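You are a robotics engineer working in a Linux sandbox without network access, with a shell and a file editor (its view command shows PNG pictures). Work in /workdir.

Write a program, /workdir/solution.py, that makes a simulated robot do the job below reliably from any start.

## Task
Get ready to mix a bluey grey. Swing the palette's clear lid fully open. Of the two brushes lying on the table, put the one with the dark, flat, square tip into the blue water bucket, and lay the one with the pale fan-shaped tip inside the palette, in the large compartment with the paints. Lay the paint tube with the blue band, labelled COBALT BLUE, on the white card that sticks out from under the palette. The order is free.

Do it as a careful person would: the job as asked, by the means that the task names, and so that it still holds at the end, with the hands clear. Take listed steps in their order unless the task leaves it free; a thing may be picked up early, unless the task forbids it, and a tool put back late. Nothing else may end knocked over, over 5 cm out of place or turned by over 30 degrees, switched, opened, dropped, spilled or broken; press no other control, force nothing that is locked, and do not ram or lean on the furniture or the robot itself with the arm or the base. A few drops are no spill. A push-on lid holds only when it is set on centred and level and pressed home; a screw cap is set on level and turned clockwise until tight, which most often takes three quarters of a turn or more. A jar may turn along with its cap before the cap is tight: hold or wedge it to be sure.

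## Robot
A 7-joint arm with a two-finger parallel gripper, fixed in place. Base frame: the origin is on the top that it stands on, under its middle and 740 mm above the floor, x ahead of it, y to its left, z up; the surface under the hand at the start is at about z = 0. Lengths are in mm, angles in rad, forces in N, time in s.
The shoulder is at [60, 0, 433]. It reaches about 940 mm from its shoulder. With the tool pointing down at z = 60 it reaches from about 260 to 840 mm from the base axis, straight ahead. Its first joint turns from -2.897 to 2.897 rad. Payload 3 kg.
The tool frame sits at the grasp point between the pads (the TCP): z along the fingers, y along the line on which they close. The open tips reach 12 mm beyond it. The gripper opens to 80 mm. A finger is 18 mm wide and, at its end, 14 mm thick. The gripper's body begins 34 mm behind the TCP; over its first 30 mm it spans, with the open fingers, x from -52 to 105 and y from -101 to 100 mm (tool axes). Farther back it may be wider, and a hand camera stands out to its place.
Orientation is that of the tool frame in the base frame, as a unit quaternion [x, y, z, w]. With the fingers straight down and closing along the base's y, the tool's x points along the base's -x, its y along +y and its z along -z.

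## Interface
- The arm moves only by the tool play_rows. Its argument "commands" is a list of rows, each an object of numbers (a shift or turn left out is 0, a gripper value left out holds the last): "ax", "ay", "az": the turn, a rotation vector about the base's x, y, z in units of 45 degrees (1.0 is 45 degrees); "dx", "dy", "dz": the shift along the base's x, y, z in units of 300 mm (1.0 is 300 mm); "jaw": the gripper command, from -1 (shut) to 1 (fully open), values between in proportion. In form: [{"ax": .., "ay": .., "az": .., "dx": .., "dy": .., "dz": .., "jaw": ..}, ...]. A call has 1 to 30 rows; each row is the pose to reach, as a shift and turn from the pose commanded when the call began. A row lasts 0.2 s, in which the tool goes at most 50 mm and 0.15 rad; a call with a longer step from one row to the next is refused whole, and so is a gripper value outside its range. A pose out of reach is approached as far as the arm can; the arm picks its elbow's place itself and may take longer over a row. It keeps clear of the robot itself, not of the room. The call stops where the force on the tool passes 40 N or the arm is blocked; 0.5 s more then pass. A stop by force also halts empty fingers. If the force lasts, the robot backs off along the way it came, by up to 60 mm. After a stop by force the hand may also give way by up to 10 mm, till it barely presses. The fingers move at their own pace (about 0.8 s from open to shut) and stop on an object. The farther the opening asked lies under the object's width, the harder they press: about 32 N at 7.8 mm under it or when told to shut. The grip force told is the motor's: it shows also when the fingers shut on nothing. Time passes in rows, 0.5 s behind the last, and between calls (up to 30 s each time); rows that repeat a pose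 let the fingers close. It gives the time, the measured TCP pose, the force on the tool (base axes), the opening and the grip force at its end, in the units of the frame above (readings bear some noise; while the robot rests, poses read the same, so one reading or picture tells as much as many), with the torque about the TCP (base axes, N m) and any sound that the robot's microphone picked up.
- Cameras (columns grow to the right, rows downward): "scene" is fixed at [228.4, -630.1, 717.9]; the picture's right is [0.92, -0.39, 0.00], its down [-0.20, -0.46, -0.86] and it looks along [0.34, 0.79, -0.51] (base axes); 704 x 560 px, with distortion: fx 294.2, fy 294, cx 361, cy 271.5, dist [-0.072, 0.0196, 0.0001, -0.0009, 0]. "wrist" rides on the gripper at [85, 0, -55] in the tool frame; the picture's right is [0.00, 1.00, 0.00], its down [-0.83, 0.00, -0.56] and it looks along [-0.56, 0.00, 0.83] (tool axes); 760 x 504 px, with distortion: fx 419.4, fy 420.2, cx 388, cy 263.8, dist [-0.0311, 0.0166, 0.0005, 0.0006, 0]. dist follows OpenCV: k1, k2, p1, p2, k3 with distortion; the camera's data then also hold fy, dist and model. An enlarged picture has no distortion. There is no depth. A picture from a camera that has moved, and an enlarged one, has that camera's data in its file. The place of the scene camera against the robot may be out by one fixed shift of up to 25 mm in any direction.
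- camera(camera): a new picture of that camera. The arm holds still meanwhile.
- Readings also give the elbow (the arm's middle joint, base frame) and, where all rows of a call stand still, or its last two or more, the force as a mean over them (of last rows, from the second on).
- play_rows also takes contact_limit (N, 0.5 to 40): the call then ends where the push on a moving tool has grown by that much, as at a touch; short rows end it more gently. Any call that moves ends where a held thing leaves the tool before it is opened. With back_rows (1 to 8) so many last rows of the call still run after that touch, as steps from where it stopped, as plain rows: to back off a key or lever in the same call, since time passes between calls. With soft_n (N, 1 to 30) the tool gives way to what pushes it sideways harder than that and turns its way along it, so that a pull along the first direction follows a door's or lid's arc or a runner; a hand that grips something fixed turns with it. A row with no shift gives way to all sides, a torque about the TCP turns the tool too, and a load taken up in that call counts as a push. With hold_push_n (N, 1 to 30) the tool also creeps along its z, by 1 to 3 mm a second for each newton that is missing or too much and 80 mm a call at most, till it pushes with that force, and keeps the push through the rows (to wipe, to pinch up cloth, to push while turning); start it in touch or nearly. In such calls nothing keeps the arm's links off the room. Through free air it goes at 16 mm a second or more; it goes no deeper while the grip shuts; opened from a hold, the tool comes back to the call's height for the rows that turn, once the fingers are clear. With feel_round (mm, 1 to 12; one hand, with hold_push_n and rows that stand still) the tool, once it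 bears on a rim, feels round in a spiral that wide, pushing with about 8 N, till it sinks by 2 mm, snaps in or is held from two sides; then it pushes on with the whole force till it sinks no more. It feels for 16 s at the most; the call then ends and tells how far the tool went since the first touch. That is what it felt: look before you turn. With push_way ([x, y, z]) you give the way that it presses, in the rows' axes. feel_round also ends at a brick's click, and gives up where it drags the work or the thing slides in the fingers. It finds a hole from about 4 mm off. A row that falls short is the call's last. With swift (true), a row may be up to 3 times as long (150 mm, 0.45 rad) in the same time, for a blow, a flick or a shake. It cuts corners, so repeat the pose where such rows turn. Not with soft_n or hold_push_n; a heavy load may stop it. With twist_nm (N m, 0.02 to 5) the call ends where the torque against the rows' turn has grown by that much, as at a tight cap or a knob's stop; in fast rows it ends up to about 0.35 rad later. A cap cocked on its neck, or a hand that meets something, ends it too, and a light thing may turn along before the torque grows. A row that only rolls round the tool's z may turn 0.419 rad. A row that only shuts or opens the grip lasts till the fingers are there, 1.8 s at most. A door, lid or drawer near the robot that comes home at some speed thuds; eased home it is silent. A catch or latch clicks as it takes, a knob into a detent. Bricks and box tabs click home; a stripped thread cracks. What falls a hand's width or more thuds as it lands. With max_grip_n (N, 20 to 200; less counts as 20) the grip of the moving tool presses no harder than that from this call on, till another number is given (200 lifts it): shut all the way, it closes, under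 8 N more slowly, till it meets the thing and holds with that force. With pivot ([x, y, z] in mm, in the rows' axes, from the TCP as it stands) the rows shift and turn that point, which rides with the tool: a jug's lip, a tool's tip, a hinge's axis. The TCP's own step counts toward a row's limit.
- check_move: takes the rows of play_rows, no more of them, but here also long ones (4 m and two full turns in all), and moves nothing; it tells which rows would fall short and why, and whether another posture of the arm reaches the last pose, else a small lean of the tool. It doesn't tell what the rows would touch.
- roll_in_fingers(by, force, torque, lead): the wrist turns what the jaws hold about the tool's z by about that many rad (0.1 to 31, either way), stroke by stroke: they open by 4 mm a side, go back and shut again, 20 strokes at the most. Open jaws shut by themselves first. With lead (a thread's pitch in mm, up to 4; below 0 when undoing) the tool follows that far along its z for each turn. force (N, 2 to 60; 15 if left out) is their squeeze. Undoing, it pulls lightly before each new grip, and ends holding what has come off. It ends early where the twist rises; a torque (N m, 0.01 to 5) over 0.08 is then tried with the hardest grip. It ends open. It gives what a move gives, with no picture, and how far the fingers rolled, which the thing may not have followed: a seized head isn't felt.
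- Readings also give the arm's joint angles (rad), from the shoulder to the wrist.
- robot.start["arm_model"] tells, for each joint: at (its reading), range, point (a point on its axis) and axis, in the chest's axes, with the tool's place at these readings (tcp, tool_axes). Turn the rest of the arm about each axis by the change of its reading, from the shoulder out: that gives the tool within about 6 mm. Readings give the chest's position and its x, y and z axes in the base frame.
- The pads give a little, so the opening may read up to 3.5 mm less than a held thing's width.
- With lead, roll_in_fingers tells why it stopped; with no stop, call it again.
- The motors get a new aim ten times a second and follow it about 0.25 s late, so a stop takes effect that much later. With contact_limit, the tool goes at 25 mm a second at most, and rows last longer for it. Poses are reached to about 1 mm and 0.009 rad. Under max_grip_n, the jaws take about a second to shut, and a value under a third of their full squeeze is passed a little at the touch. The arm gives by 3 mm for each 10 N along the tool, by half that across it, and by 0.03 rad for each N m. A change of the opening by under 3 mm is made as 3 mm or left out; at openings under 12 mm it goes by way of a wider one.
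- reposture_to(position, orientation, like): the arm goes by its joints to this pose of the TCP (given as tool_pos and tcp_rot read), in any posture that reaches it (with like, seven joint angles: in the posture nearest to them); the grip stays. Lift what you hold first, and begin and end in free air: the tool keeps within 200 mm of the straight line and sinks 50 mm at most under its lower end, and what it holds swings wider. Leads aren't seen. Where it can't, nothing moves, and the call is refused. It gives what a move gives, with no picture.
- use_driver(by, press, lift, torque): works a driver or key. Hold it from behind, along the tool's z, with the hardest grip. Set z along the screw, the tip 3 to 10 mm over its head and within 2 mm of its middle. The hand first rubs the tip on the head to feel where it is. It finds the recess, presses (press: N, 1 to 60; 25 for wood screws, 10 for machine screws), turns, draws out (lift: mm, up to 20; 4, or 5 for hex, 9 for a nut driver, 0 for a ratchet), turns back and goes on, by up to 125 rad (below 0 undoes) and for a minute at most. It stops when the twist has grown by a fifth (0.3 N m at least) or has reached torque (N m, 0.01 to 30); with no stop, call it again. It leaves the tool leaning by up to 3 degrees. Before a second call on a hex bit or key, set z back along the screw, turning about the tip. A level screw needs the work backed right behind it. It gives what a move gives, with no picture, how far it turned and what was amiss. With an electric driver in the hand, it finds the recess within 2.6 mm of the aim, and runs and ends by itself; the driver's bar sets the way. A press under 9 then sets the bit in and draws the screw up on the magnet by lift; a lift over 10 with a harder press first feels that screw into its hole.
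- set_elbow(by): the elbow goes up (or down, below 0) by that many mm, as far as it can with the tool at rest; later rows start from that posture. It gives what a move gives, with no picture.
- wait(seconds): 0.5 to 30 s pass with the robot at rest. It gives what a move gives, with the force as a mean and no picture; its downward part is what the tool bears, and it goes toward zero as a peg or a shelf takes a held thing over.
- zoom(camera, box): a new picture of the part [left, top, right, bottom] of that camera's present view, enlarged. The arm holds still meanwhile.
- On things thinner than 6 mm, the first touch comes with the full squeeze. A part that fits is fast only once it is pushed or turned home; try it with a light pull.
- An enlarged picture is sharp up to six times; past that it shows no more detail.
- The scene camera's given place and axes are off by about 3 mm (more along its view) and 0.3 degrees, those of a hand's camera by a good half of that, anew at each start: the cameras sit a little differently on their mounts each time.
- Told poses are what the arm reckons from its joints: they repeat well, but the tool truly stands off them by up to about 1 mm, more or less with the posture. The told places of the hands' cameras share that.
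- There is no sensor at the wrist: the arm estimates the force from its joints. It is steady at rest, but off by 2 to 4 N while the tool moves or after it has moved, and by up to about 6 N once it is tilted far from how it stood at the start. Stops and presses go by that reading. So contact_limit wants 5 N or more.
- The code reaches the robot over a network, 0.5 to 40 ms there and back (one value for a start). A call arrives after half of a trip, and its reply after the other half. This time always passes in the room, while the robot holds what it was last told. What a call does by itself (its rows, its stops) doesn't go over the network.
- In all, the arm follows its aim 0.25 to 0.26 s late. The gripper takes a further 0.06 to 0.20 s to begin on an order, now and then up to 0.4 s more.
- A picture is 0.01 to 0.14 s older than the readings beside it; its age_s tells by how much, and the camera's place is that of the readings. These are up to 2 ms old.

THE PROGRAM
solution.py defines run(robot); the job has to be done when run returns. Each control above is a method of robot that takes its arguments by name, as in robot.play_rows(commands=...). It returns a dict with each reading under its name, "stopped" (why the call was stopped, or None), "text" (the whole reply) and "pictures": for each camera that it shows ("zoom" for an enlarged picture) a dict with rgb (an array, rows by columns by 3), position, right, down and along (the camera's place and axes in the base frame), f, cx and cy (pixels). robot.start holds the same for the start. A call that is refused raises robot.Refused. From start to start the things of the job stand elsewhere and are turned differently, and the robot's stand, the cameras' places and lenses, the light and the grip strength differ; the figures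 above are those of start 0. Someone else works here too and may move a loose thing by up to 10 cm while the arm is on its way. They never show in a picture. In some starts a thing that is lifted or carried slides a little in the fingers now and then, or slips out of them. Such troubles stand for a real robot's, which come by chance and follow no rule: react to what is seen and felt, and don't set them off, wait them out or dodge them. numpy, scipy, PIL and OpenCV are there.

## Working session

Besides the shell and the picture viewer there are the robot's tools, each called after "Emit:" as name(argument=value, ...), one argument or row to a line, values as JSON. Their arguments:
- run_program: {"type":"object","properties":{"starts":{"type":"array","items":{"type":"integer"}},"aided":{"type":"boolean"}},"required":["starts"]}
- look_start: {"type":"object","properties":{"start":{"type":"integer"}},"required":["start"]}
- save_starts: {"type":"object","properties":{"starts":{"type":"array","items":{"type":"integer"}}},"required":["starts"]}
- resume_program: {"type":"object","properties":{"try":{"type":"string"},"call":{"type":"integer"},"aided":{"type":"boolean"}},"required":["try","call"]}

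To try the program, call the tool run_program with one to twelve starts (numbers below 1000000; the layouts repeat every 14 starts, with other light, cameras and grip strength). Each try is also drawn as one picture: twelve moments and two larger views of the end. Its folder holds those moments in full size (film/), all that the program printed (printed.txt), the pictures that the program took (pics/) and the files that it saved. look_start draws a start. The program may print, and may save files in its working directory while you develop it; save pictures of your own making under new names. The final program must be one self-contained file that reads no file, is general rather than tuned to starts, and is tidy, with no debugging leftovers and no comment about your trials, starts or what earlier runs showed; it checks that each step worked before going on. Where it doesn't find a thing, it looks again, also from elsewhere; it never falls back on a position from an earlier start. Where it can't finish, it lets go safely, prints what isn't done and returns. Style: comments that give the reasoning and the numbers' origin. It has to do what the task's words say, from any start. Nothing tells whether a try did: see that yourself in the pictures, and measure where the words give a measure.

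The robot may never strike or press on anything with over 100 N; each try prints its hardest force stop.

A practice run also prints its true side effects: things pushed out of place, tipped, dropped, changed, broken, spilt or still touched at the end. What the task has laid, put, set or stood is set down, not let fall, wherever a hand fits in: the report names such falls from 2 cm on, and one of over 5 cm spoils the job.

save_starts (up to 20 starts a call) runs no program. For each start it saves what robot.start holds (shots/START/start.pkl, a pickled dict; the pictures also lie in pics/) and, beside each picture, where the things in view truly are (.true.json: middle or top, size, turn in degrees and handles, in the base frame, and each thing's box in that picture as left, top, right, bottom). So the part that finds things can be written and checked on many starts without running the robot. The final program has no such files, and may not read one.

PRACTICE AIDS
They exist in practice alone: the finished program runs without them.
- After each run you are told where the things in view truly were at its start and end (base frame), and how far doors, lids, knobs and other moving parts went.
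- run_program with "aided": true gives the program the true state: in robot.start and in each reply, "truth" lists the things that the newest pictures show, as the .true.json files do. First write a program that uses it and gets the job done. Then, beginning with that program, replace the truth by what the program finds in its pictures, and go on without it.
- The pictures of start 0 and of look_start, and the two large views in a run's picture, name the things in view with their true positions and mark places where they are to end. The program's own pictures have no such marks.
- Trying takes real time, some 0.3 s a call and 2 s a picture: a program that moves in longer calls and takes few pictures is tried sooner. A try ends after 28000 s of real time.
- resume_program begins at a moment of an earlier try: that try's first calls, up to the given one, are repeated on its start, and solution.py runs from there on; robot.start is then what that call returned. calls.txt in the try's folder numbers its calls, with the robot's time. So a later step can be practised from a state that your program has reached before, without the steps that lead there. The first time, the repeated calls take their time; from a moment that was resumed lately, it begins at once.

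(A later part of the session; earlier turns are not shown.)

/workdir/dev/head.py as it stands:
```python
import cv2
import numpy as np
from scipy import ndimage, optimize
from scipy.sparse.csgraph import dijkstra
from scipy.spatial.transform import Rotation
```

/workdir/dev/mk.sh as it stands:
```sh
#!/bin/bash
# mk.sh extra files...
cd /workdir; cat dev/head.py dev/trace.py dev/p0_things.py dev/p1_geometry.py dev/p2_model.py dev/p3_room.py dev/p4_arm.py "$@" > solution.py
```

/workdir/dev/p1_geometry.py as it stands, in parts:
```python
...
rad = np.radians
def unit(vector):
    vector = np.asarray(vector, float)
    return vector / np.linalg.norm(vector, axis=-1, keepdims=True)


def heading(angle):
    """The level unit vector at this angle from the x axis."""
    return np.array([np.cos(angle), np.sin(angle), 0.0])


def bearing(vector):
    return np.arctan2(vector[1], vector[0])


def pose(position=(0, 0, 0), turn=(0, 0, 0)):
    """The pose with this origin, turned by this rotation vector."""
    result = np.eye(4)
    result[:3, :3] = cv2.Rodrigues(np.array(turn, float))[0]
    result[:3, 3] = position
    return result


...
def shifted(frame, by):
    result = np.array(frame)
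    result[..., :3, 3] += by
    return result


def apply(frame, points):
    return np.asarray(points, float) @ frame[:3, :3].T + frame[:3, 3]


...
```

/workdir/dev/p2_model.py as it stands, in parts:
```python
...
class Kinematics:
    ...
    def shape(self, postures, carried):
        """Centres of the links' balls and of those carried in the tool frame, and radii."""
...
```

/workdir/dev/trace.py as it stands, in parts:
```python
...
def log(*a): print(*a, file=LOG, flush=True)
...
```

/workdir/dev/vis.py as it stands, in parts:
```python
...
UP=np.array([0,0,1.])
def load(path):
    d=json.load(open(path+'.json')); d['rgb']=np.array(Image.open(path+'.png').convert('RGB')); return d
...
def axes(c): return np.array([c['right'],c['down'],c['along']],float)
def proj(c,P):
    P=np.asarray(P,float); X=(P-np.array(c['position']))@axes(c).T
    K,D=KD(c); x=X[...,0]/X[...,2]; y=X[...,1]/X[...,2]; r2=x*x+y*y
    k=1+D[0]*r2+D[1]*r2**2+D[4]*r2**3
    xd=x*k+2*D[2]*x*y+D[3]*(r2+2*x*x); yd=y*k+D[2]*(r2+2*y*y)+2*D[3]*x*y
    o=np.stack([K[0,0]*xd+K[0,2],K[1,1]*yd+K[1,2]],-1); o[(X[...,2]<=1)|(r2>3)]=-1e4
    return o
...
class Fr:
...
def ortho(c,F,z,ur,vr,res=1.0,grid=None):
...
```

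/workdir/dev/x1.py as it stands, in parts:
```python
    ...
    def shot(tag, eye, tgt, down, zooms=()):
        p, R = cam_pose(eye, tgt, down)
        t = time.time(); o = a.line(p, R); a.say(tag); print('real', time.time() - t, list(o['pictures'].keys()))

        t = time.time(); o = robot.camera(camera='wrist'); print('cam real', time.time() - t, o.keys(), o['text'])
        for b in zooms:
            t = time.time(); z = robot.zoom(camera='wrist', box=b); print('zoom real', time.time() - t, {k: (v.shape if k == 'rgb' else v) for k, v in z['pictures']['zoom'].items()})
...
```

View /workdir/tmp/m.png

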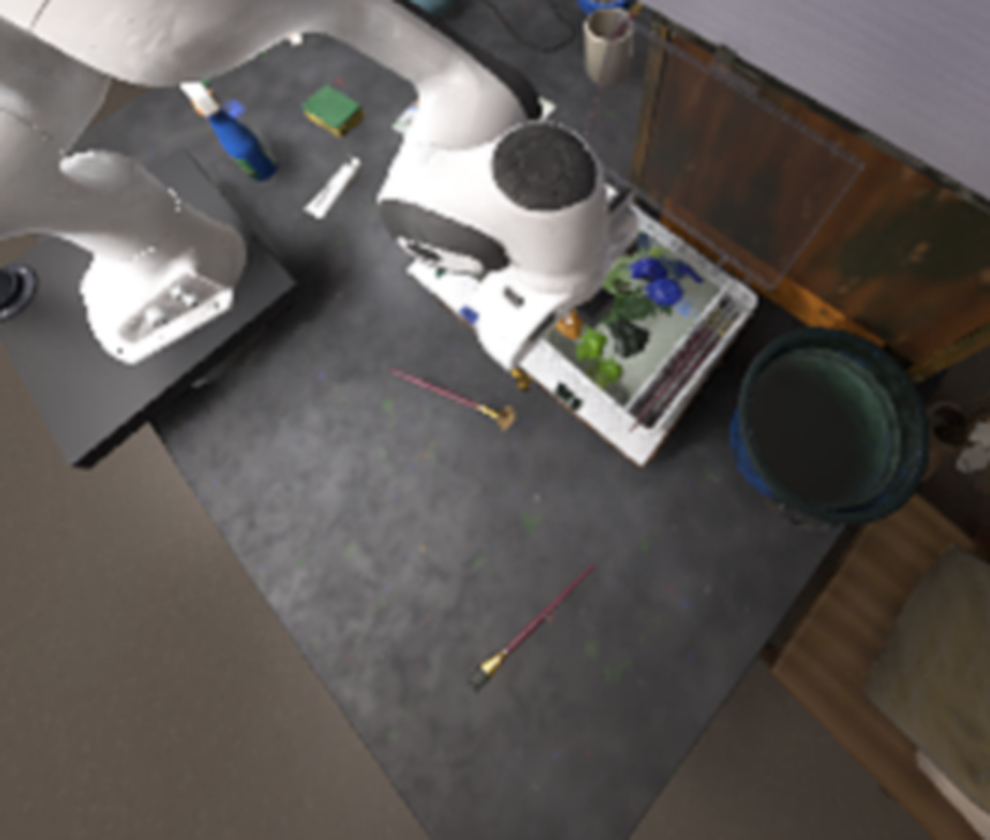

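```bash
cd /workdir; cat > dev/y2.py <<'E'
def run(robot):
    o = robot.start
    print(o['tool_pos'], o['tcp_rot'], o['gripper_width'], o['grip_force'], o['joint angles'])
    print([ (t['centre'], t['yaw'], t['tilt'], t.get('foot_top_z')) for t in o['truth'] if t['name'].startswith('fan')])
    robot.camera(camera='wrist'); robot.camera(camera='scene')
E
dev/mk.sh dev/y2.py
```

```text
(no output)
```

Emit:
resume_program(
  try="012_start17",
  call=62,
  aided=true,
)

```text
start 17: the program ran to its end; ended at 86 s after 2 calls; force stops 0; side effects: fan stippler is still touched; picture: runs/013_start17/film.png
truly, at the start (base frame, mm): palette lid middle [409.0, -471.0, 197.0], turned to 0.3 degrees (shut 0.0, open 109.0); flat brush middle [87.0, -666.0, 5.0], turned 175.0 degrees; water bucket middle [481.0, -766.0, 93.0], turned -175.0 degrees; fan stippler brush middle [-3.0, -326.0, 4.0], turned 66.0 degrees; palette top [412.0, -470.0, 158.0], turned -175.0 degrees; paint tube middle [300.0, -75.0, 8.0], turned -180.0 degrees; test board middle [405.0, -437.0, 151.0], turned -175.0 degrees
truly, at the end (base frame, mm): palette lid middle [592.0, -456.0, 265.0], turned to 109.0 degrees (shut 0.0, open 109.0); flat brush middle [87.0, -666.0, 5.0], turned 175.0 degrees; water bucket middle [481.0, -766.0, 93.0], turned -175.0 degrees; fan stippler brush middle [219.0, -536.0, 222.0], turned 78.0 degrees; palette top [412.0, -470.0, 158.0], turned -175.0 degrees; paint tube middle [354.0, -274.0, 161.0], turned 95.0 degrees; test board middle [405.0, -437.0, 151.0], turned -175.0 degrees; palette middle [412.0, -470.0, 169.0], turned -175.0 degrees; rigger brush middle [411.0, -606.0, 174.0], turned 5.0 degrees; round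 brush middle [422.0, -596.0, 161.0], turned 5.0 degrees; upper paint drawer middle [385.0, -440.0, 95.0], slid to 0.0 (shut 0.0, open 155.0); detail brush middle [419.0, -615.0, 161.0], turned 5.0 degrees; lower paint drawer middle [385.0, -440.0, 29.0], slid to 0.0 (shut 0.0, open 155.0); paint chest middle [417.0, -438.0, 74.0], turned -175.0 degrees; tube cap middle [409.0, -269.0, 168.0], turned 95.0 degrees; bucket handle middle [488.0, -849.0, 110.0], turned to -36.0 degrees (shut -36.0, open 100.0)
truly, parts that move: palette lid turns from 0 (shut) to 109 (open) degrees: 0.3 at the start, 0.3 to 109 on the way, 109 at the end; upper paint drawer slides from 0 (shut) to 155 (open) mm: 0 at the start, 0 to 0 on the way, 0 at the end; easel frame turns from 0 (shut) to 7 (open) degrees: 0 at the start, 0 to 0 on the way, 0 at the end; lower paint drawer slides from 0 (shut) to 155 (open) mm: 0 at the start, 0 to 0 on the way, 0 at the end; bucket handle turns from -36 (shut) to 100 (open) degrees: -36 at the start, -36 to -36 on the way, -36 at the end; dryer switch slides from 0 (shut) to 12 (open) mm: 0 at the start, 0 to 0 on the way, 0 at the end
[219.8, -525.8, 231.1] [0.75, 0.657, 0.018, 0.068] 7.8 37.5 [-1.182, 0.293, -0.094, 2.297, 0.262, 0.456, 0.202]
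[([219.0, -536.0, 222.0], 78.0, 31, [166.0, 279.0])]
```

```bash
cd /workdir; ls runs/013_start17/pics runs/012_start14/pics runs/012_start16/pics| grep wrist.png | tr '\n' ' '; cat dev/mont.py; python3 dev/mont.py tmp/m.png 3 0.55 runs/012_start17/pics/060_wrist.png runs/013_start17/pics/0*[13]_wrist.png $(ls runs/012_start14/pics/*wrist.png | sed -n '4p;8p;12p') $(ls runs/012_start16/pics/*wrist.png | sed -n '12p')
```

```text
000_wrist.png 014_wrist.png 019_wrist.png 026_wrist.png 037_wrist.png 038_wrist.png 046_wrist.png 054_wrist.png 067_wrist.png 068_wrist.png 072_wrist.png 081_wrist.png 092_wrist.png 000_wrist.png 015_wrist.png 021_wrist.png 028_wrist.png 039_wrist.png 040_wrist.png 046_wrist.png 055_wrist.png 066_wrist.png 067_wrist.png 073_wrist.png 081_wrist.png 093_wrist.png 078_wrist.png import sys,numpy as np
from PIL import Image
# usage: mont.py out cols scale files...
out,cols,scale=sys.argv[1],int(sys.argv[2]),float(sys.argv[3])
ims=[Image.open(f).convert('RGB') for f in sys.argv[4:]]
ims=[i.resize((int(i.width*scale),int(i.height*scale)),Image.LANCZOS) for i in ims]
W=max(i.width for i in ims);H=max(i.height for i in ims)
o=Image.new('RGB',(W*cols,H*((len(ims)+cols-1)//cols)))
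for k,i in enumerate(ims): o.paste(i,((k%cols)*W,(k//cols)*H))
o.save(out)Traceback (most recent call last):
  File "/workdir/dev/mont.py", line 5, in <module>
    ims=[Image.open(f).convert('RGB') for f in sys.argv[4:]]
         ~~~~~~~~~~^^^
    fp = builtins.open(filename, "rb")
FileNotFoundError: [Errno 2] No such file or directory: 'runs/012_start17/pics/060_wrist.png'
```

View /workdir/tmp/m.png

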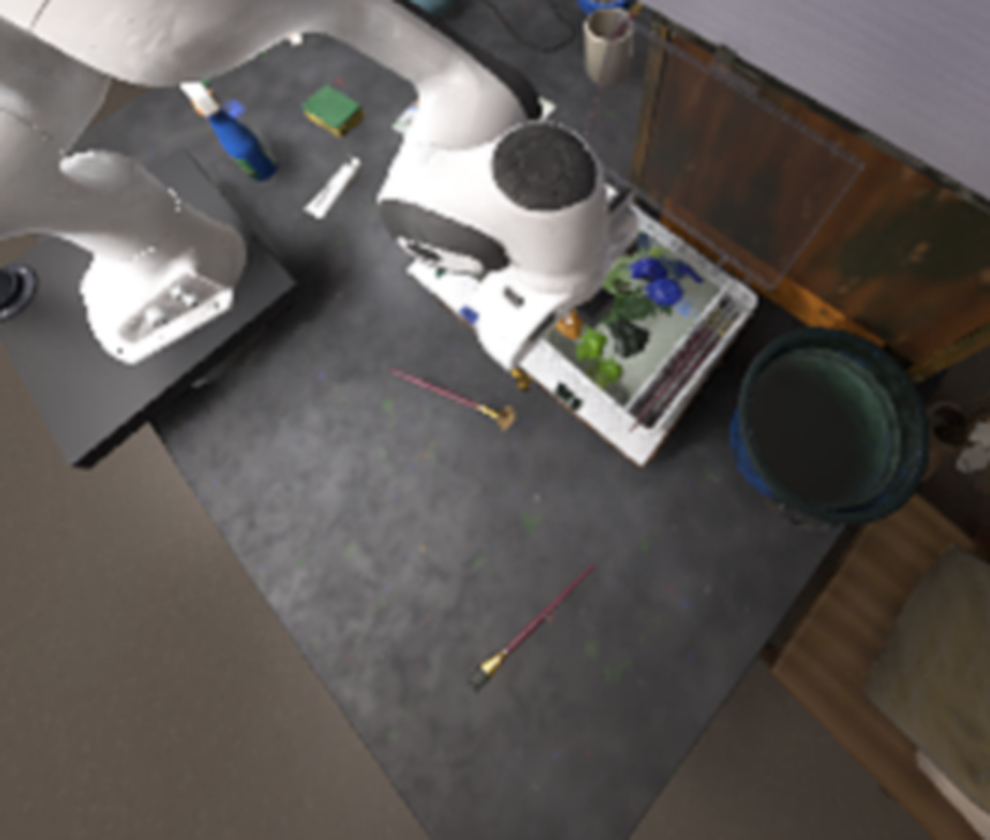

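```bash
cd /workdir; ls runs/012_start17/pics | grep wrist.png | tr '\n' ' '; python3 dev/mont.py tmp/m.png 3 0.5 $(ls runs/012_start17/pics/*wrist.png | sed -n '11p') runs/013_start17/pics/078_wrist.png runs/012_start14/pics/{026,054,081}_wrist.png runs/012_start16/pics/081_wrist.png
```

```text
000_wrist.png 016_wrist.png 022_wrist.png 029_wrist.png 035_wrist.png 040_wrist.png 047_wrist.png 058_wrist.png 059_wrist.png 065_wrist.png 074_wrist.png 080_wrist.png 082_wrist.png 084_wrist.png 087_wrist.png 089_wrist.png 
```

View /workdir/tmp/m.png

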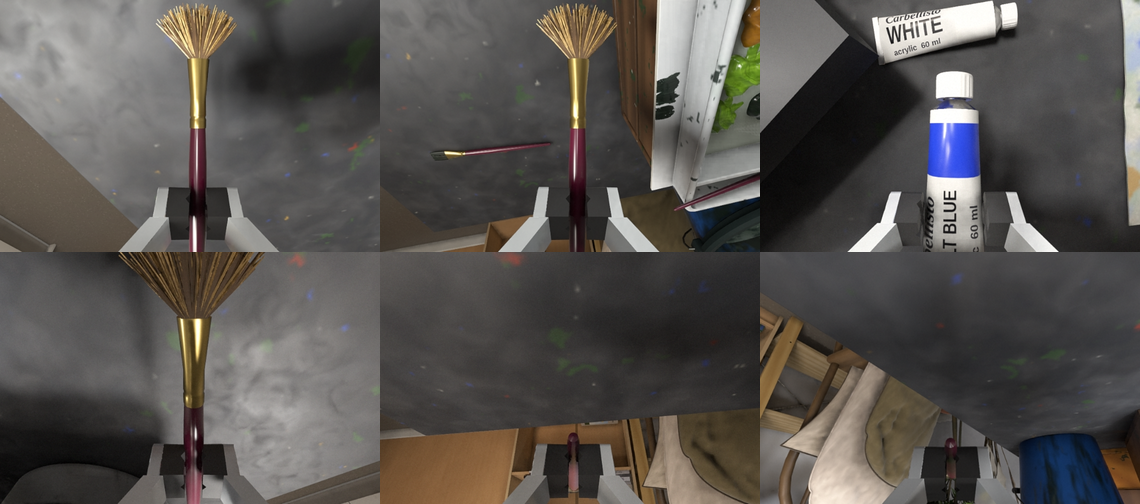

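Emit:
save_starts(
  starts=[14,15,16,17,18,19,20,21,22,23,24,25,26,27,28,29,30,31,32,33],
)

```text
shots/14: start.pkl, pics/000_scene.true.json, pics/000_wrist.true.json
shots/15: start.pkl, pics/000_scene.true.json, pics/000_wrist.true.json
shots/16: start.pkl, pics/000_scene.true.json, pics/000_wrist.true.json
shots/17: start.pkl, pics/000_scene.true.json, pics/000_wrist.true.json
shots/18: start.pkl, pics/000_scene.true.json, pics/000_wrist.true.json
shots/19: start.pkl, pics/000_scene.true.json, pics/000_wrist.true.json
shots/20: start.pkl, pics/000_scene.true.json, pics/000_wrist.true.json
shots/21: start.pkl, pics/000_scene.true.json, pics/000_wrist.true.json
shots/22: start.pkl, pics/000_scene.true.json, pics/000_wrist.true.json
shots/23: start.pkl, pics/000_scene.true.json, pics/000_wrist.true.json
shots/24: start.pkl, pics/000_scene.true.json, pics/000_wrist.true.json
shots/25: start.pkl, pics/000_scene.true.json, pics/000_wrist.true.json
shots/26: start.pkl, pics/000_scene.true.json, pics/000_wrist.true.json
shots/27: start.pkl, pics/000_scene.true.json, pics/000_wrist.true.json
shots/28: start.pkl, pics/000_scene.true.json, pics/000_wrist.true.json
shots/29: start.pkl, pics/000_scene.true.json, pics/000_wrist.true.json
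shots/30: start.pkl, pics/000_scene.true.json, pics/000_wrist.true.json
shots/31: start.pkl, pics/000_scene.true.json, pics/000_wrist.true.json
shots/32: start.pkl, pics/000_scene.true.json, pics/000_wrist.true.json
shots/33: start.pkl, pics/000_scene.true.json, pics/000_wrist.true.json
```

Emit:
save_starts(
  starts=[34,35,36,37,38,39,40,41,42,43,44,45,46,47,48,49,50,51,52,53],
)

```text
shots/34: start.pkl, pics/000_scene.true.json, pics/000_wrist.true.json
shots/35: start.pkl, pics/000_scene.true.json, pics/000_wrist.true.json
shots/36: start.pkl, pics/000_scene.true.json, pics/000_wrist.true.json
shots/37: start.pkl, pics/000_scene.true.json, pics/000_wrist.true.json
shots/38: start.pkl, pics/000_scene.true.json, pics/000_wrist.true.json
shots/39: start.pkl, pics/000_scene.true.json, pics/000_wrist.true.json
shots/40: start.pkl, pics/000_scene.true.json, pics/000_wrist.true.json
shots/41: start.pkl, pics/000_scene.true.json, pics/000_wrist.true.json
shots/42: start.pkl, pics/000_scene.true.json, pics/000_wrist.true.json
shots/43: start.pkl, pics/000_scene.true.json, pics/000_wrist.true.json
shots/44: start.pkl, pics/000_scene.true.json, pics/000_wrist.true.json
shots/45: start.pkl, pics/000_scene.true.json, pics/000_wrist.true.json
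shots/46: start.pkl, pics/000_scene.true.json, pics/000_wrist.true.json
shots/47: start.pkl, pics/000_scene.true.json, pics/000_wrist.true.json
shots/48: start.pkl, pics/000_scene.true.json, pics/000_wrist.true.json
shots/49: start.pkl, pics/000_scene.true.json, pics/000_wrist.true.json
shots/50: start.pkl, pics/000_scene.true.json, pics/000_wrist.true.json
shots/51: start.pkl, pics/000_scene.true.json, pics/000_wrist.true.json
shots/52: start.pkl, pics/000_scene.true.json, pics/000_wrist.true.json
shots/53: start.pkl, pics/000_scene.true.json, pics/000_wrist.true.json
```

```bash
cd /workdir; python3 dev/mont.py tmp/m.png 5 0.36 $(for i in $(seq 28 52); do echo shots/$i/pics/000_wrist.png; done)
```

```text
(no output)
```

View /workdir/tmp/m.png

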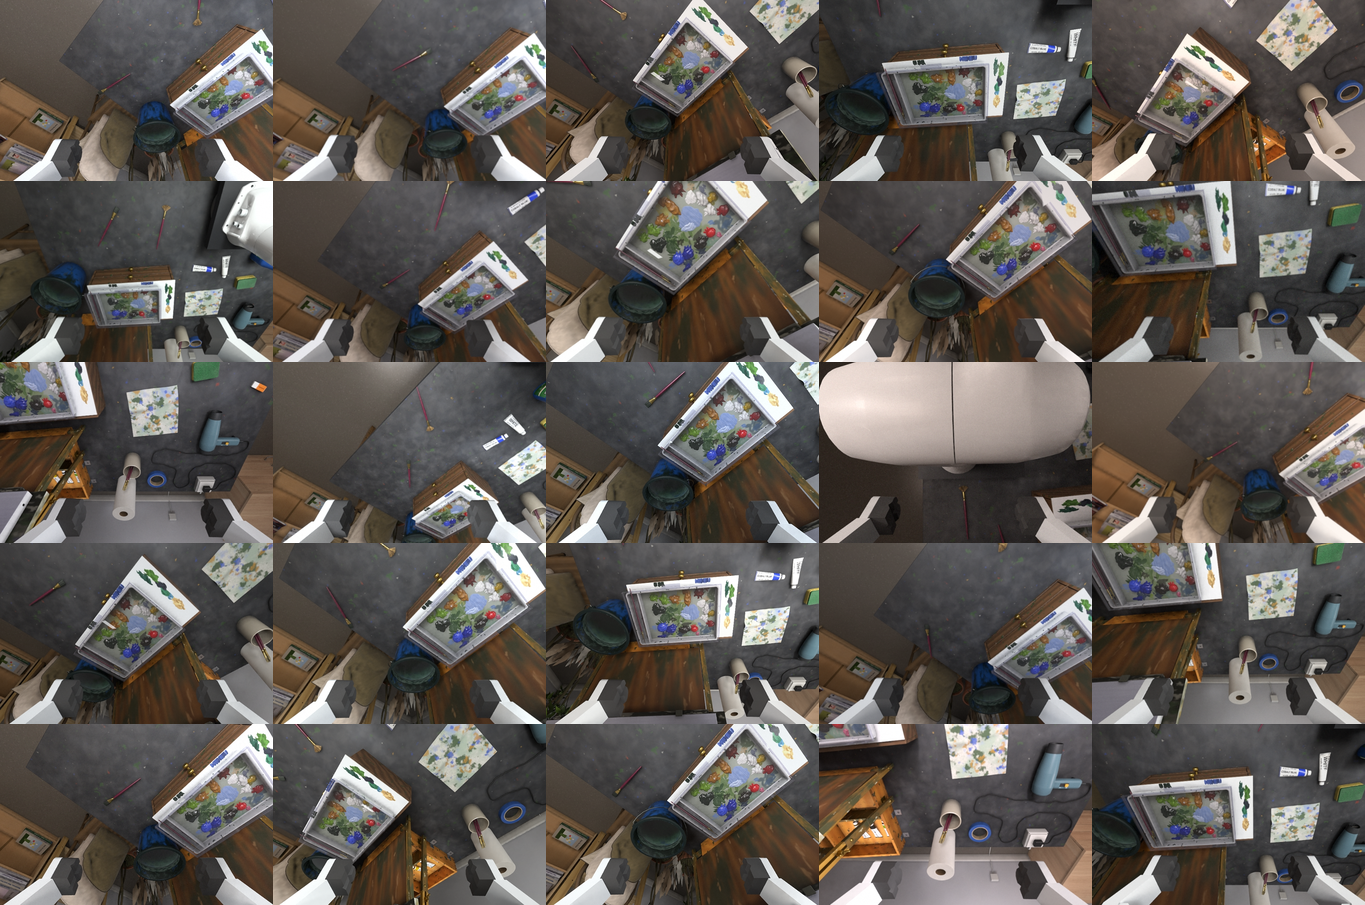

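```bash
cd /workdir; python3 dev/mont.py tmp/m.png 5 0.39 $(for i in $(seq 28 47); do echo shots/$i/pics/000_scene.png; done)
```

```text
(no output)
```

View /workdir/tmp/m.png

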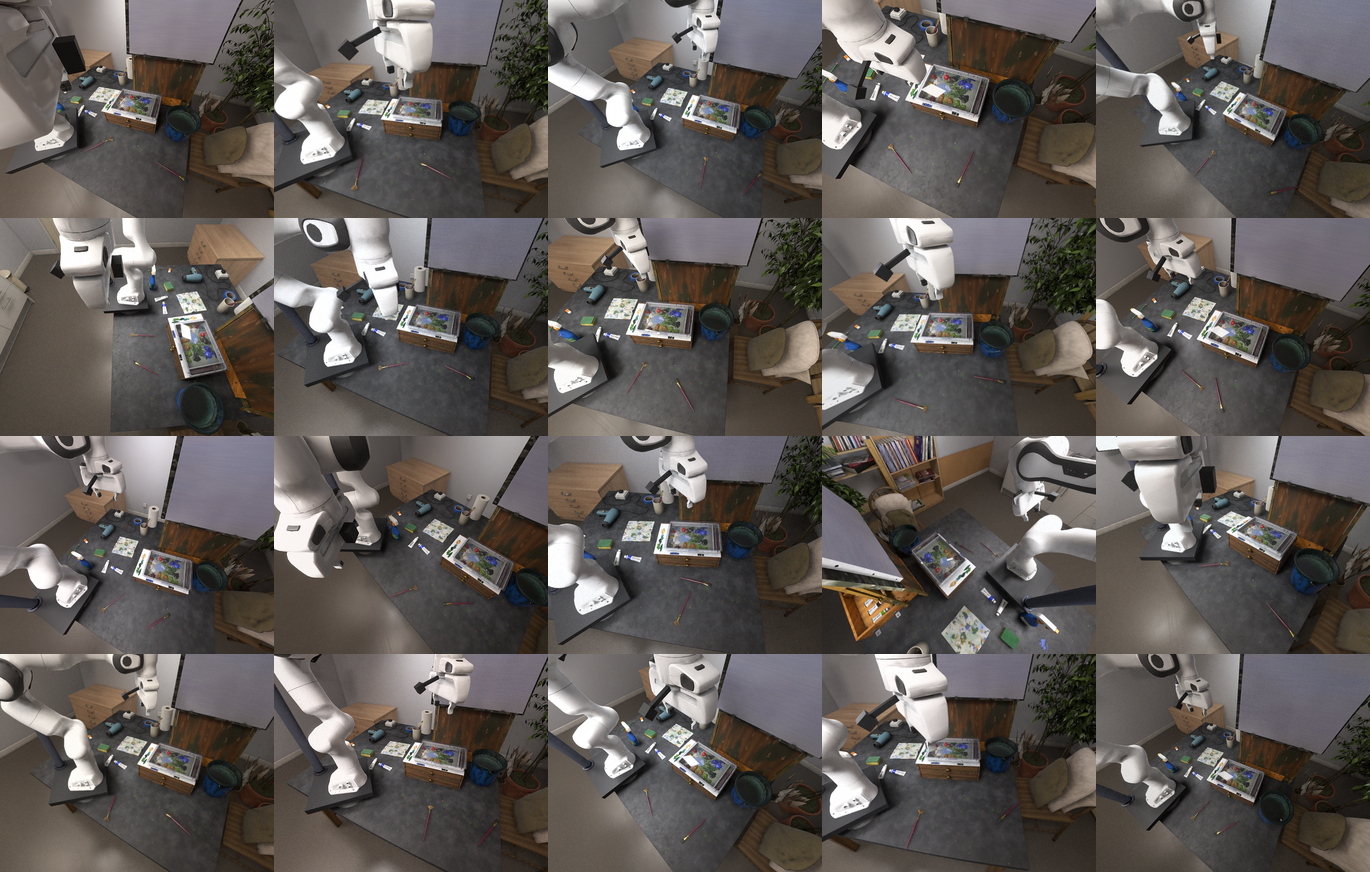

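```bash
cd /workdir; cat > tmp/a.py <<'E'
import sys; sys.path.insert(0,'dev')
from vis import *
def br(c,yaw): a=np.radians(yaw); return Fr(c[0]-100*np.cos(a),c[1]-100*np.sin(a),yaw)
rows=[]
for f,F,z,ur in [('012_start14/pics/046_wrist',br((250,-115),7),3.5,(-15,215)),('012_start16/pics/046_wrist',br((390,-350),53),3.5,(-15,215)),('012_start14/pics/072_wrist',br((613,-454),-56),3.5,(-15,215)),('012_start16/pics/073_wrist',br((657,-518),17),3.5,(-15,215)),('007_start1/pics/002_zoom',br((519,-379),119),3.5,(-15,215)),('007_start1/pics/014_zoom',br((155,-175),-116),3.5,(-15,215)),('012_start16/pics/021_wrist',Fr(265-26*np.cos(np.radians(-45)),159-26*np.sin(np.radians(-45)),-45),16,(-70,160))]:
    im=ortho(load('runs/'+f),F,z,ur,(-26,26),0.2).transpose(1,0,2).copy()
    for g in range(ur[0]//10*10+10,ur[1],10):
        x=int((g-ur[0])*5); im[:8,x]=(255,255,0)
        if g%20==0: cv2.putText(im,str(g),(x-8,20),0,0.35,(0,255,255))
    for g in range(-20,21,5): im[int((g+26)*5),::25]=(255,255,0)
    rows.append(im[30:-30] if 0 else im)
Image.fromarray(np.vstack(rows)).resize((920,int(260*7*.8))).save('tmp/m.png')
E
python3 tmp/a.py
```

```text
(no output)
```

View /workdir/tmp/m.png

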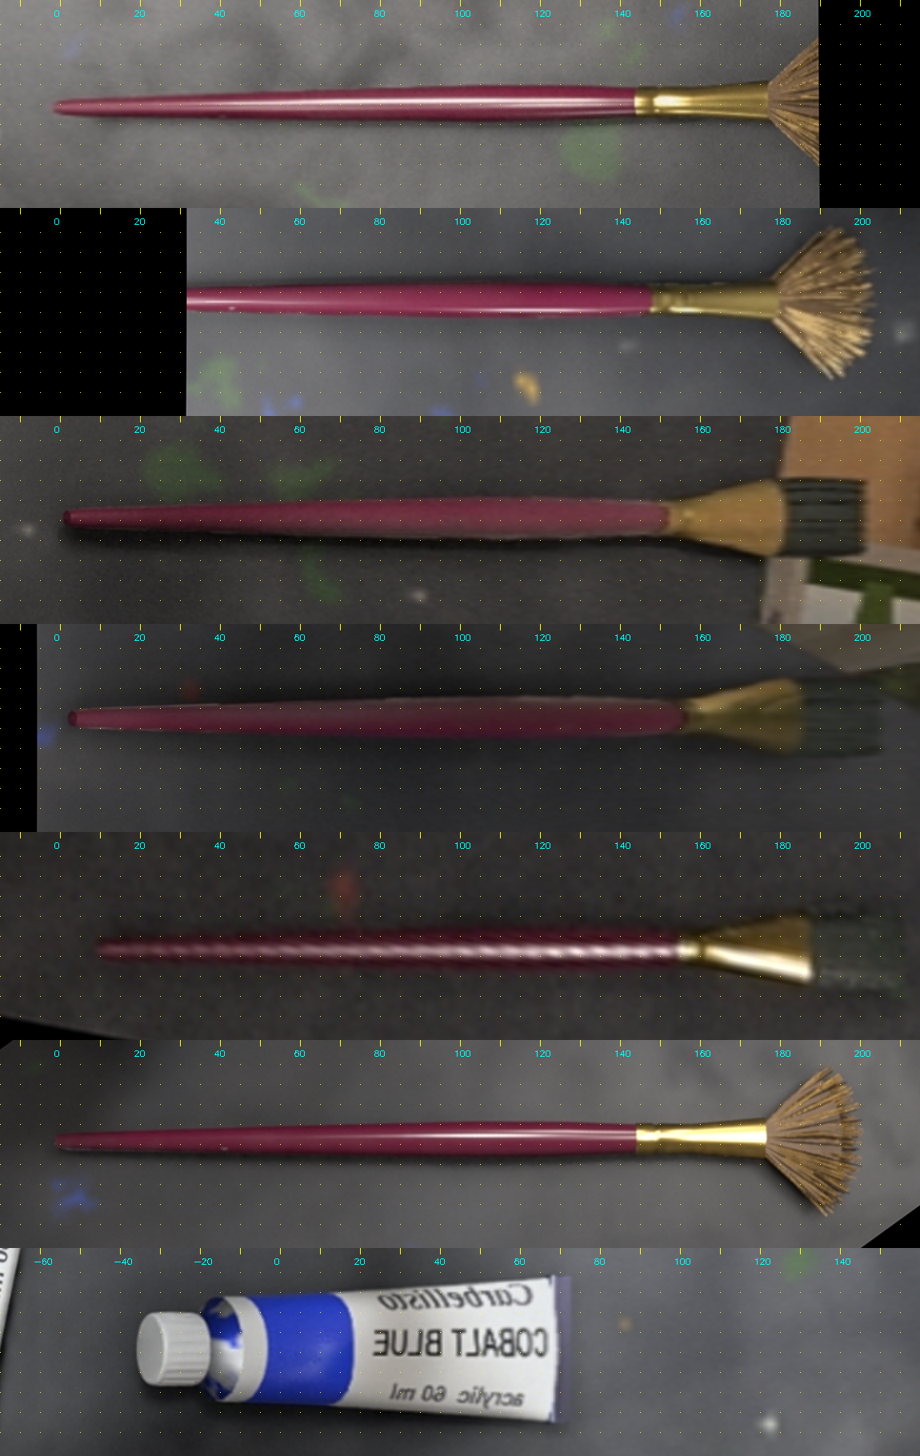

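```bash
cd /workdir; cat > dev/p5_picture.py <<'E'

# --------------------------------------------------------------------------------------
# Pictures, and the fitting of a thing's outline to them.
# --------------------------------------------------------------------------------------

LIGHT, CRIMSON, GOLD, BLUE, GREEN, TINT = range(6)      # what a picture is read for


def ramp(values, low, high):
    return np.clip((values - low) / (high - low), 0, 1)


def colour_maps(rgb):
    """How light, crimson, ... each pixel is. Colours are ratios, so exposure drops out."""
    logs = np.log(cv2.GaussianBlur(rgb.astype(np.float32), (0, 0), 0.7) + 10)
    tints = logs - logs.mean(axis=2, keepdims=True)
    # The table, the card and the robot are grey or white: the commonest tint is the cast.
    samples, cast = tints[::4, ::4].reshape(-1, 3), np.zeros(3, np.float32)
    for width in (0.12, 0.08, 0.05, 0.04):
        near = samples[np.abs(samples - cast).max(axis=1) < width]
        cast = np.median(near, axis=0) if len(near) else cast
    red, green, blue = np.moveaxis(tints - cast, 2, 0)
    # Crimson has more blue than green in it; wood, brass and orange paint have less.
    return [logs.mean(axis=2) / 0.6,
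            ramp(red - green, 0.08, 0.45) * ramp(blue - green, -0.08, 0.04),
            ramp(red - blue, 0.10, 0.45) * ramp(green - blue, 0.04, 0.20),
            ramp(blue - (red + green) / 2, 0.15, 0.60) * ramp(blue - green, 0.0, 0.2),
            ramp(green - np.maximum(red, blue), 0.0, 0.15),
            (blue - red) / 0.25]


class Picture:
    def __init__(self, shot):
        self.origin = np.array(shot["position"], float)
        left, _, right = np.linalg.svd([shot["right"], shot["down"], shot["along"]])
        self.axes = left @ right
        self.focal = np.array([shot["f"], shot.get("fy", shot["f"])], float)
        self.centre = np.array([shot["cx"], shot["cy"]], float)
        self.dist = np.array(shot.get("dist", [0] * 5), float)
        self.maps = [np.ascontiguousarray(map_, np.float32) for map_ in colour_maps(shot["rgb"])]
        self.open = np.ones(shot["rgb"].shape[:2], np.uint8)     # 0 where the view is blocked

    def project(self, points):
        """Pixels of points; those behind or far beside the camera land outside the picture."""
        x, y, depth = np.moveaxis((points - self.origin) @ self.axes.T, -1, 0)
        x, y = x / np.maximum(depth, 1), y / np.maximum(depth, 1)
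        square = np.minimum(x * x + y * y, 4)
        k1, k2, p1, p2, k3 = self.dist
        radial = 1 + square * (k1 + square * (k2 + square * k3))
        bent = np.stack([x * radial + 2 * p1 * x * y + p2 * (square + 2 * x * x),
                         y * radial + 2 * p2 * x * y + p1 * (square + 2 * y * y)], axis=-1)
        bent[(depth < 1) | (square >= 4)] = -9
        return (bent * self.focal + self.centre).astype(np.float32)

    def rays(self, pixels):
        matrix = np.vstack([np.c_[np.diag(self.focal), self.centre], UP])
        flat = cv2.undistortPoints(np.array(pixels, float).reshape(-1, 1, 2), matrix, self.dist)
        return unit(np.c_[flat[:, 0], np.ones(len(flat))] @ self.axes)

    def ground(self, pixels, height):
        """The points at this height that these pixels show; very far ones above the horizon."""
        rays = self.rays(pixels)
        return self.origin + rays * (self.origin[2] - height) / np.maximum(-rays[:, 2:], 1e-3)

    def blocked_by(self, centres, radii):
        """A copy in which what these balls cover counts as unseen."""
        result = copy.copy(self)
        result.open = self.open.copy()
        x, y, depth = ((centres - self.origin) @ self.axes.T).T
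        for pixel, radius, ahead, off in zip(self.project(centres), radii, depth, np.hypot(x, y)):
            if ahead > radius and off < 2 * ahead:
                size = self.focal[0] * radius / np.sqrt(ahead**2 - radius**2)
                cv2.circle(result.open, (int(pixel[0]), int(pixel[1])), int(size) + 2, 0, -1)
        return result

    def shows(self, pixels):
        return cv2.remap(self.open, np.ascontiguousarray(pixels), None, cv2.INTER_NEAREST)

    def read(self, colour, pixels):
        return cv2.remap(self.maps[colour], np.ascontiguousarray(pixels), None, cv2.INTER_LINEAR)

    def patches(self, colour, threshold, least_area):
        """The pixels of each connected patch of a colour, the largest patch first."""
        mask = (cv2.GaussianBlur(self.maps[colour], (0, 0), 1.0) > threshold) & (self.open > 0)
        labels, _ = ndimage.label(mask, np.ones((3, 3)))
        patches = [np.argwhere(labels[span] == number + 1)[:, ::-1] + (span[1].start, span[0].start)
                   for number, span in enumerate(ndimage.find_objects(labels))]
        return sorted((patch for patch in patches if len(patch) >= least_area), key=len)[::-1]


def edge(first, last, outward, colour, weight=1.0, count=4, depth=30.0):
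    """Spots along an edge on whose inner side there is more of a colour, for depth mm."""
    parts = (np.arange(count)[:, None] + 0.5) / count
    return [[*spot, *unit(outward), depth, colour, weight]
            for spot in np.add(first, parts * np.subtract(last, first))]


def flanks(first, last, colour, weight=1.0, count=4):
    """The edges to both sides of the x axis; first and last are (x, half width, z)."""
    run, rise = last[0] - first[0], last[1] - first[1]
    return [spot for side in (1, -1) for spot in edge(
        np.multiply(first, (1, side, 1)), np.multiply(last, (1, side, 1)), (-rise, side * run, 0),
        colour, weight, count, depth=(first[1] + last[1]) / 2)]


def ring(centre, radius, colour, weight=1.0, count=6, depth=None):
    """The edge of a level disc."""
    return [[*np.add(centre, radius * heading(angle)), *heading(angle), depth or radius, colour,
             weight] for angle in np.arange(count) * 2 * np.pi / count]


class Outline:
    """A thing's edges in its own frame. A thing that is round about its x or z axis (round_about
    0 or 2) shows its outline across the line of sight, from wherever it is seen."""

    def __init__(self, spots, round_about=None):
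        spots = np.array(spots)
        self.points, self.outward = spots[:, :3], spots[:, 3:6]
        self.depths, self.colours, self.weights = spots[:, 6:].T
        self.middle = self.points.mean(axis=0)
        self.round_about = round_about

    def _facing(self, frames, origin):
        turns = frames[:, :3, :3]
        if self.round_about is None:
            return turns
        axis, sight = turns[:, :, self.round_about], origin - frames[:, :3, 3]
        towards = unit(sight - axis * np.sum(sight * axis, axis=1, keepdims=True))
        x, z = (axis, towards) if self.round_about == 0 else (towards, axis)
        return np.stack([x, np.cross(z, x), z], axis=2)

    def match(self, pictures, frames, spread):
        """How well the edges show at each frame (up to 1), and the share of them in view.

        Each edge is read spread mm, and at least 1.5 pixels, to either side of it.
        """
        frames = np.reshape(frames, (-1, 4, 4))
        total, in_view = np.zeros((2, len(frames)))
        for picture in pictures:
            turns = self._facing(frames, picture.origin).transpose(0, 2, 1)
            points, outward = self.points @ turns + frames[:, None, :3, 3], self.outward @ turns
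            sight = points - picture.origin
            distance = np.linalg.norm(sight, axis=2)
            across = np.sqrt(np.maximum(0.1, 1 - (np.sum(sight * outward, axis=2) / distance)**2))
            offset = np.maximum(spread, 1.5 * distance / picture.focal[0] / across)
            inner = picture.project(points - outward * np.minimum(offset, self.depths)[..., None])
            outer = picture.project(points + outward * offset[..., None])
            seen = picture.shows(inner) & picture.shows(outer)
            for colour in np.unique(self.colours).astype(int):
                own = self.colours == colour
                step = picture.read(colour, inner[:, own]) - picture.read(colour, outer[:, own])
                total += (np.clip(step, -1, 1) * seen[:, own]) @ self.weights[own]
            in_view += seen @ np.abs(self.weights)
        whole = np.abs(self.weights).sum() * len(pictures)
        return total / whole, in_view / whole

    def fit(self, pictures, frame, freedom, spreads):
        """Improves a frame by random trials that close in on the best ones.

        freedom tells how far off it may be, as shifts along and turns about its own axes.
        Gives the frame, its match and the share in view.
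        """
        random = np.random.default_rng(0)
        mean, scatter = np.zeros(6), np.diag(np.array(freedom, float))

        def moved(changes):
            moves = np.tile(np.eye(4), (len(changes), 1, 1))
            moves[:, :3, :3] = Rotation.from_rotvec(changes[:, 3:]).as_matrix()
            moves[:, :3, 3] = changes[:, :3] + self.middle - moves[:, :3, :3] @ self.middle
            return frame @ moves

        for spread in spreads:
            noise = random.normal(size=(60 * np.count_nonzero(freedom), 6))
            changes = mean + noise @ scatter.T
            order = np.argsort(-self.match(pictures, moved(changes), spread)[0])
            best = noise[order[:len(order) // 8]]
            mean = mean + scatter @ best.mean(axis=0)
            scatter = scatter @ np.linalg.cholesky(0.8 * np.cov(best.T) + 0.2 * np.eye(6))
        frame = moved(mean[None])[0]
        match, in_view = self.match(pictures, frame, spreads[-1])
        return frame, match[0], in_view[0]

    def search(self, pictures, guesses, freedom, spreads, tries=4):
        """Fits the most promising of many guesses that differ; the best result comes first."""
        guesses, results = np.reshape(guesses, (-1, 4, 4)), []
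        matches = np.concatenate([np.zeros(0)] + [
            self.match(pictures, guesses[first:first + 2000], spreads[0])[0]
            for first in range(0, len(guesses), 2000)])
        while len(results) < tries and np.any(matches > 0):
            chosen = guesses[np.argmax(matches)]
            results.append(self.fit(pictures, chosen, freedom, spreads))
            matches[(np.linalg.norm(guesses[:, :3, 3] - chosen[:3, 3], axis=1) < 30)
                    & (guesses[:, :3, 0] @ chosen[:3, 0] > 0.95)] = 0
        return sorted(results, key=lambda result: -result[1])


def turned_about(places, anchor, turns):
    """Level frames, turned every way, that have their point anchor at one of the places."""
    rounds = np.array([pose(turn=UP * angle) @ pose(np.negative(anchor))
                       for angle in np.arange(turns) * 2 * np.pi / turns])
    return np.reshape([shifted(rounds, place) for place in places], (-1, 4, 4))

E
sed -i '1i import copy\n' dev/head.py
cat > dev/off.py <<'E'
import sys,os,glob,json,pickle,time
sys.path.insert(0,'/workdir/dev')
os.chdir('/workdir/tmp')
for f in ['head','trace','p0_things','p1_geometry','p2_model','p3_room','p4_arm','p5_picture','p6_find']:
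    if os.path.exists(f'/workdir/dev/{f}.py'): exec(compile(open(f'/workdir/dev/{f}.py').read(),f,'exec'))
os.chdir('/workdir')
import vis
from PIL import Image
np.set_printoptions(suppress=True,precision=2,linewidth=170)
def start(i): return pickle.load(open(f'/workdir/shots/{i}/start.pkl','rb'))
def truth(i):
    seen={}
    for j in (i%14,i%14+14,i%14+28):
      for cam in ['scene','wrist']:
        for t in json.load(open(f'/workdir/shots/{j}/pics/000_{cam}.true.json'))['things']:
            if t['name']=='palette' and 'top' not in t: continue
            if t['name']=='paint tube' and t['yaw'] not in (-135,-180,-90,180): continue
            seen.setdefault(t['name'],t)
    return seen
def tframe(t):
    n=t['name']
    if n=='palette': return pose([*(t.get('top') or t['centre'])[:2],0],UP*rad(t['yaw']-.3))
    if n=='water bucket': return pose([*t['centre'][:2],0])
    if n=='paint tube': a=rad(t['yaw']+90); return pose(np.array(t['centre'])-23*heading(a)+4*UP,UP*a)
    a=rad(t['yaw']); return pose(np.array(t['centre'])-100*heading(a),UP*a)
def err(F,T,mid=(0,0,0)):
    D=np.linalg.inv(T)@F; return np.r_[apply(D,mid)-mid,np.degrees(bearing(D[:3,0]))].round(1)
def draw(shot,pic,outline,frame,im=None,col=(255,255,0)):
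    im=shot['rgb'].copy() if im is None else im
    R=outline._facing(frame[None],pic.origin)[0]
    for p in pic.project(outline.points@R.T+frame[:3,3]): cv2.circle(im,(int(p[0]*4),int(p[1]*4)),5,col,-1,cv2.LINE_AA,2)
    return im
def sheet(ims,cols,scale,out='tmp/m.png'):
    ims=[cv2.resize(i,None,fx=scale,fy=scale,interpolation=cv2.INTER_AREA if scale<1 else cv2.INTER_CUBIC) for i in ims]; H=max(i.shape[0] for i in ims); W=max(i.shape[1] for i in ims)
    o=np.zeros((H*((len(ims)+cols-1)//cols),W*cols,3),np.uint8)
    for k,i in enumerate(ims): o[k//cols*H:k//cols*H+i.shape[0],k%cols*W:k%cols*W+i.shape[1]]=i
    Image.fromarray(o).save(out)
E
cat > tmp/a.py <<'E'
exec(open('/workdir/dev/off.py').read())
ims=[]
for i,z in ((35,153),(35,186),(31,153),(31,186)):
    t=truth(i)['palette']; F=vis.Fr(*t['top'][:2],t['yaw']-.3)
    ims.append(vis.ortho(start(i)['pictures']['wrist'],F,z,(-150,160),(-250,190),0.65,grid=50))
sheet(ims,2,1)
E
python3 tmp/a.py
```

```text
(no output)
```

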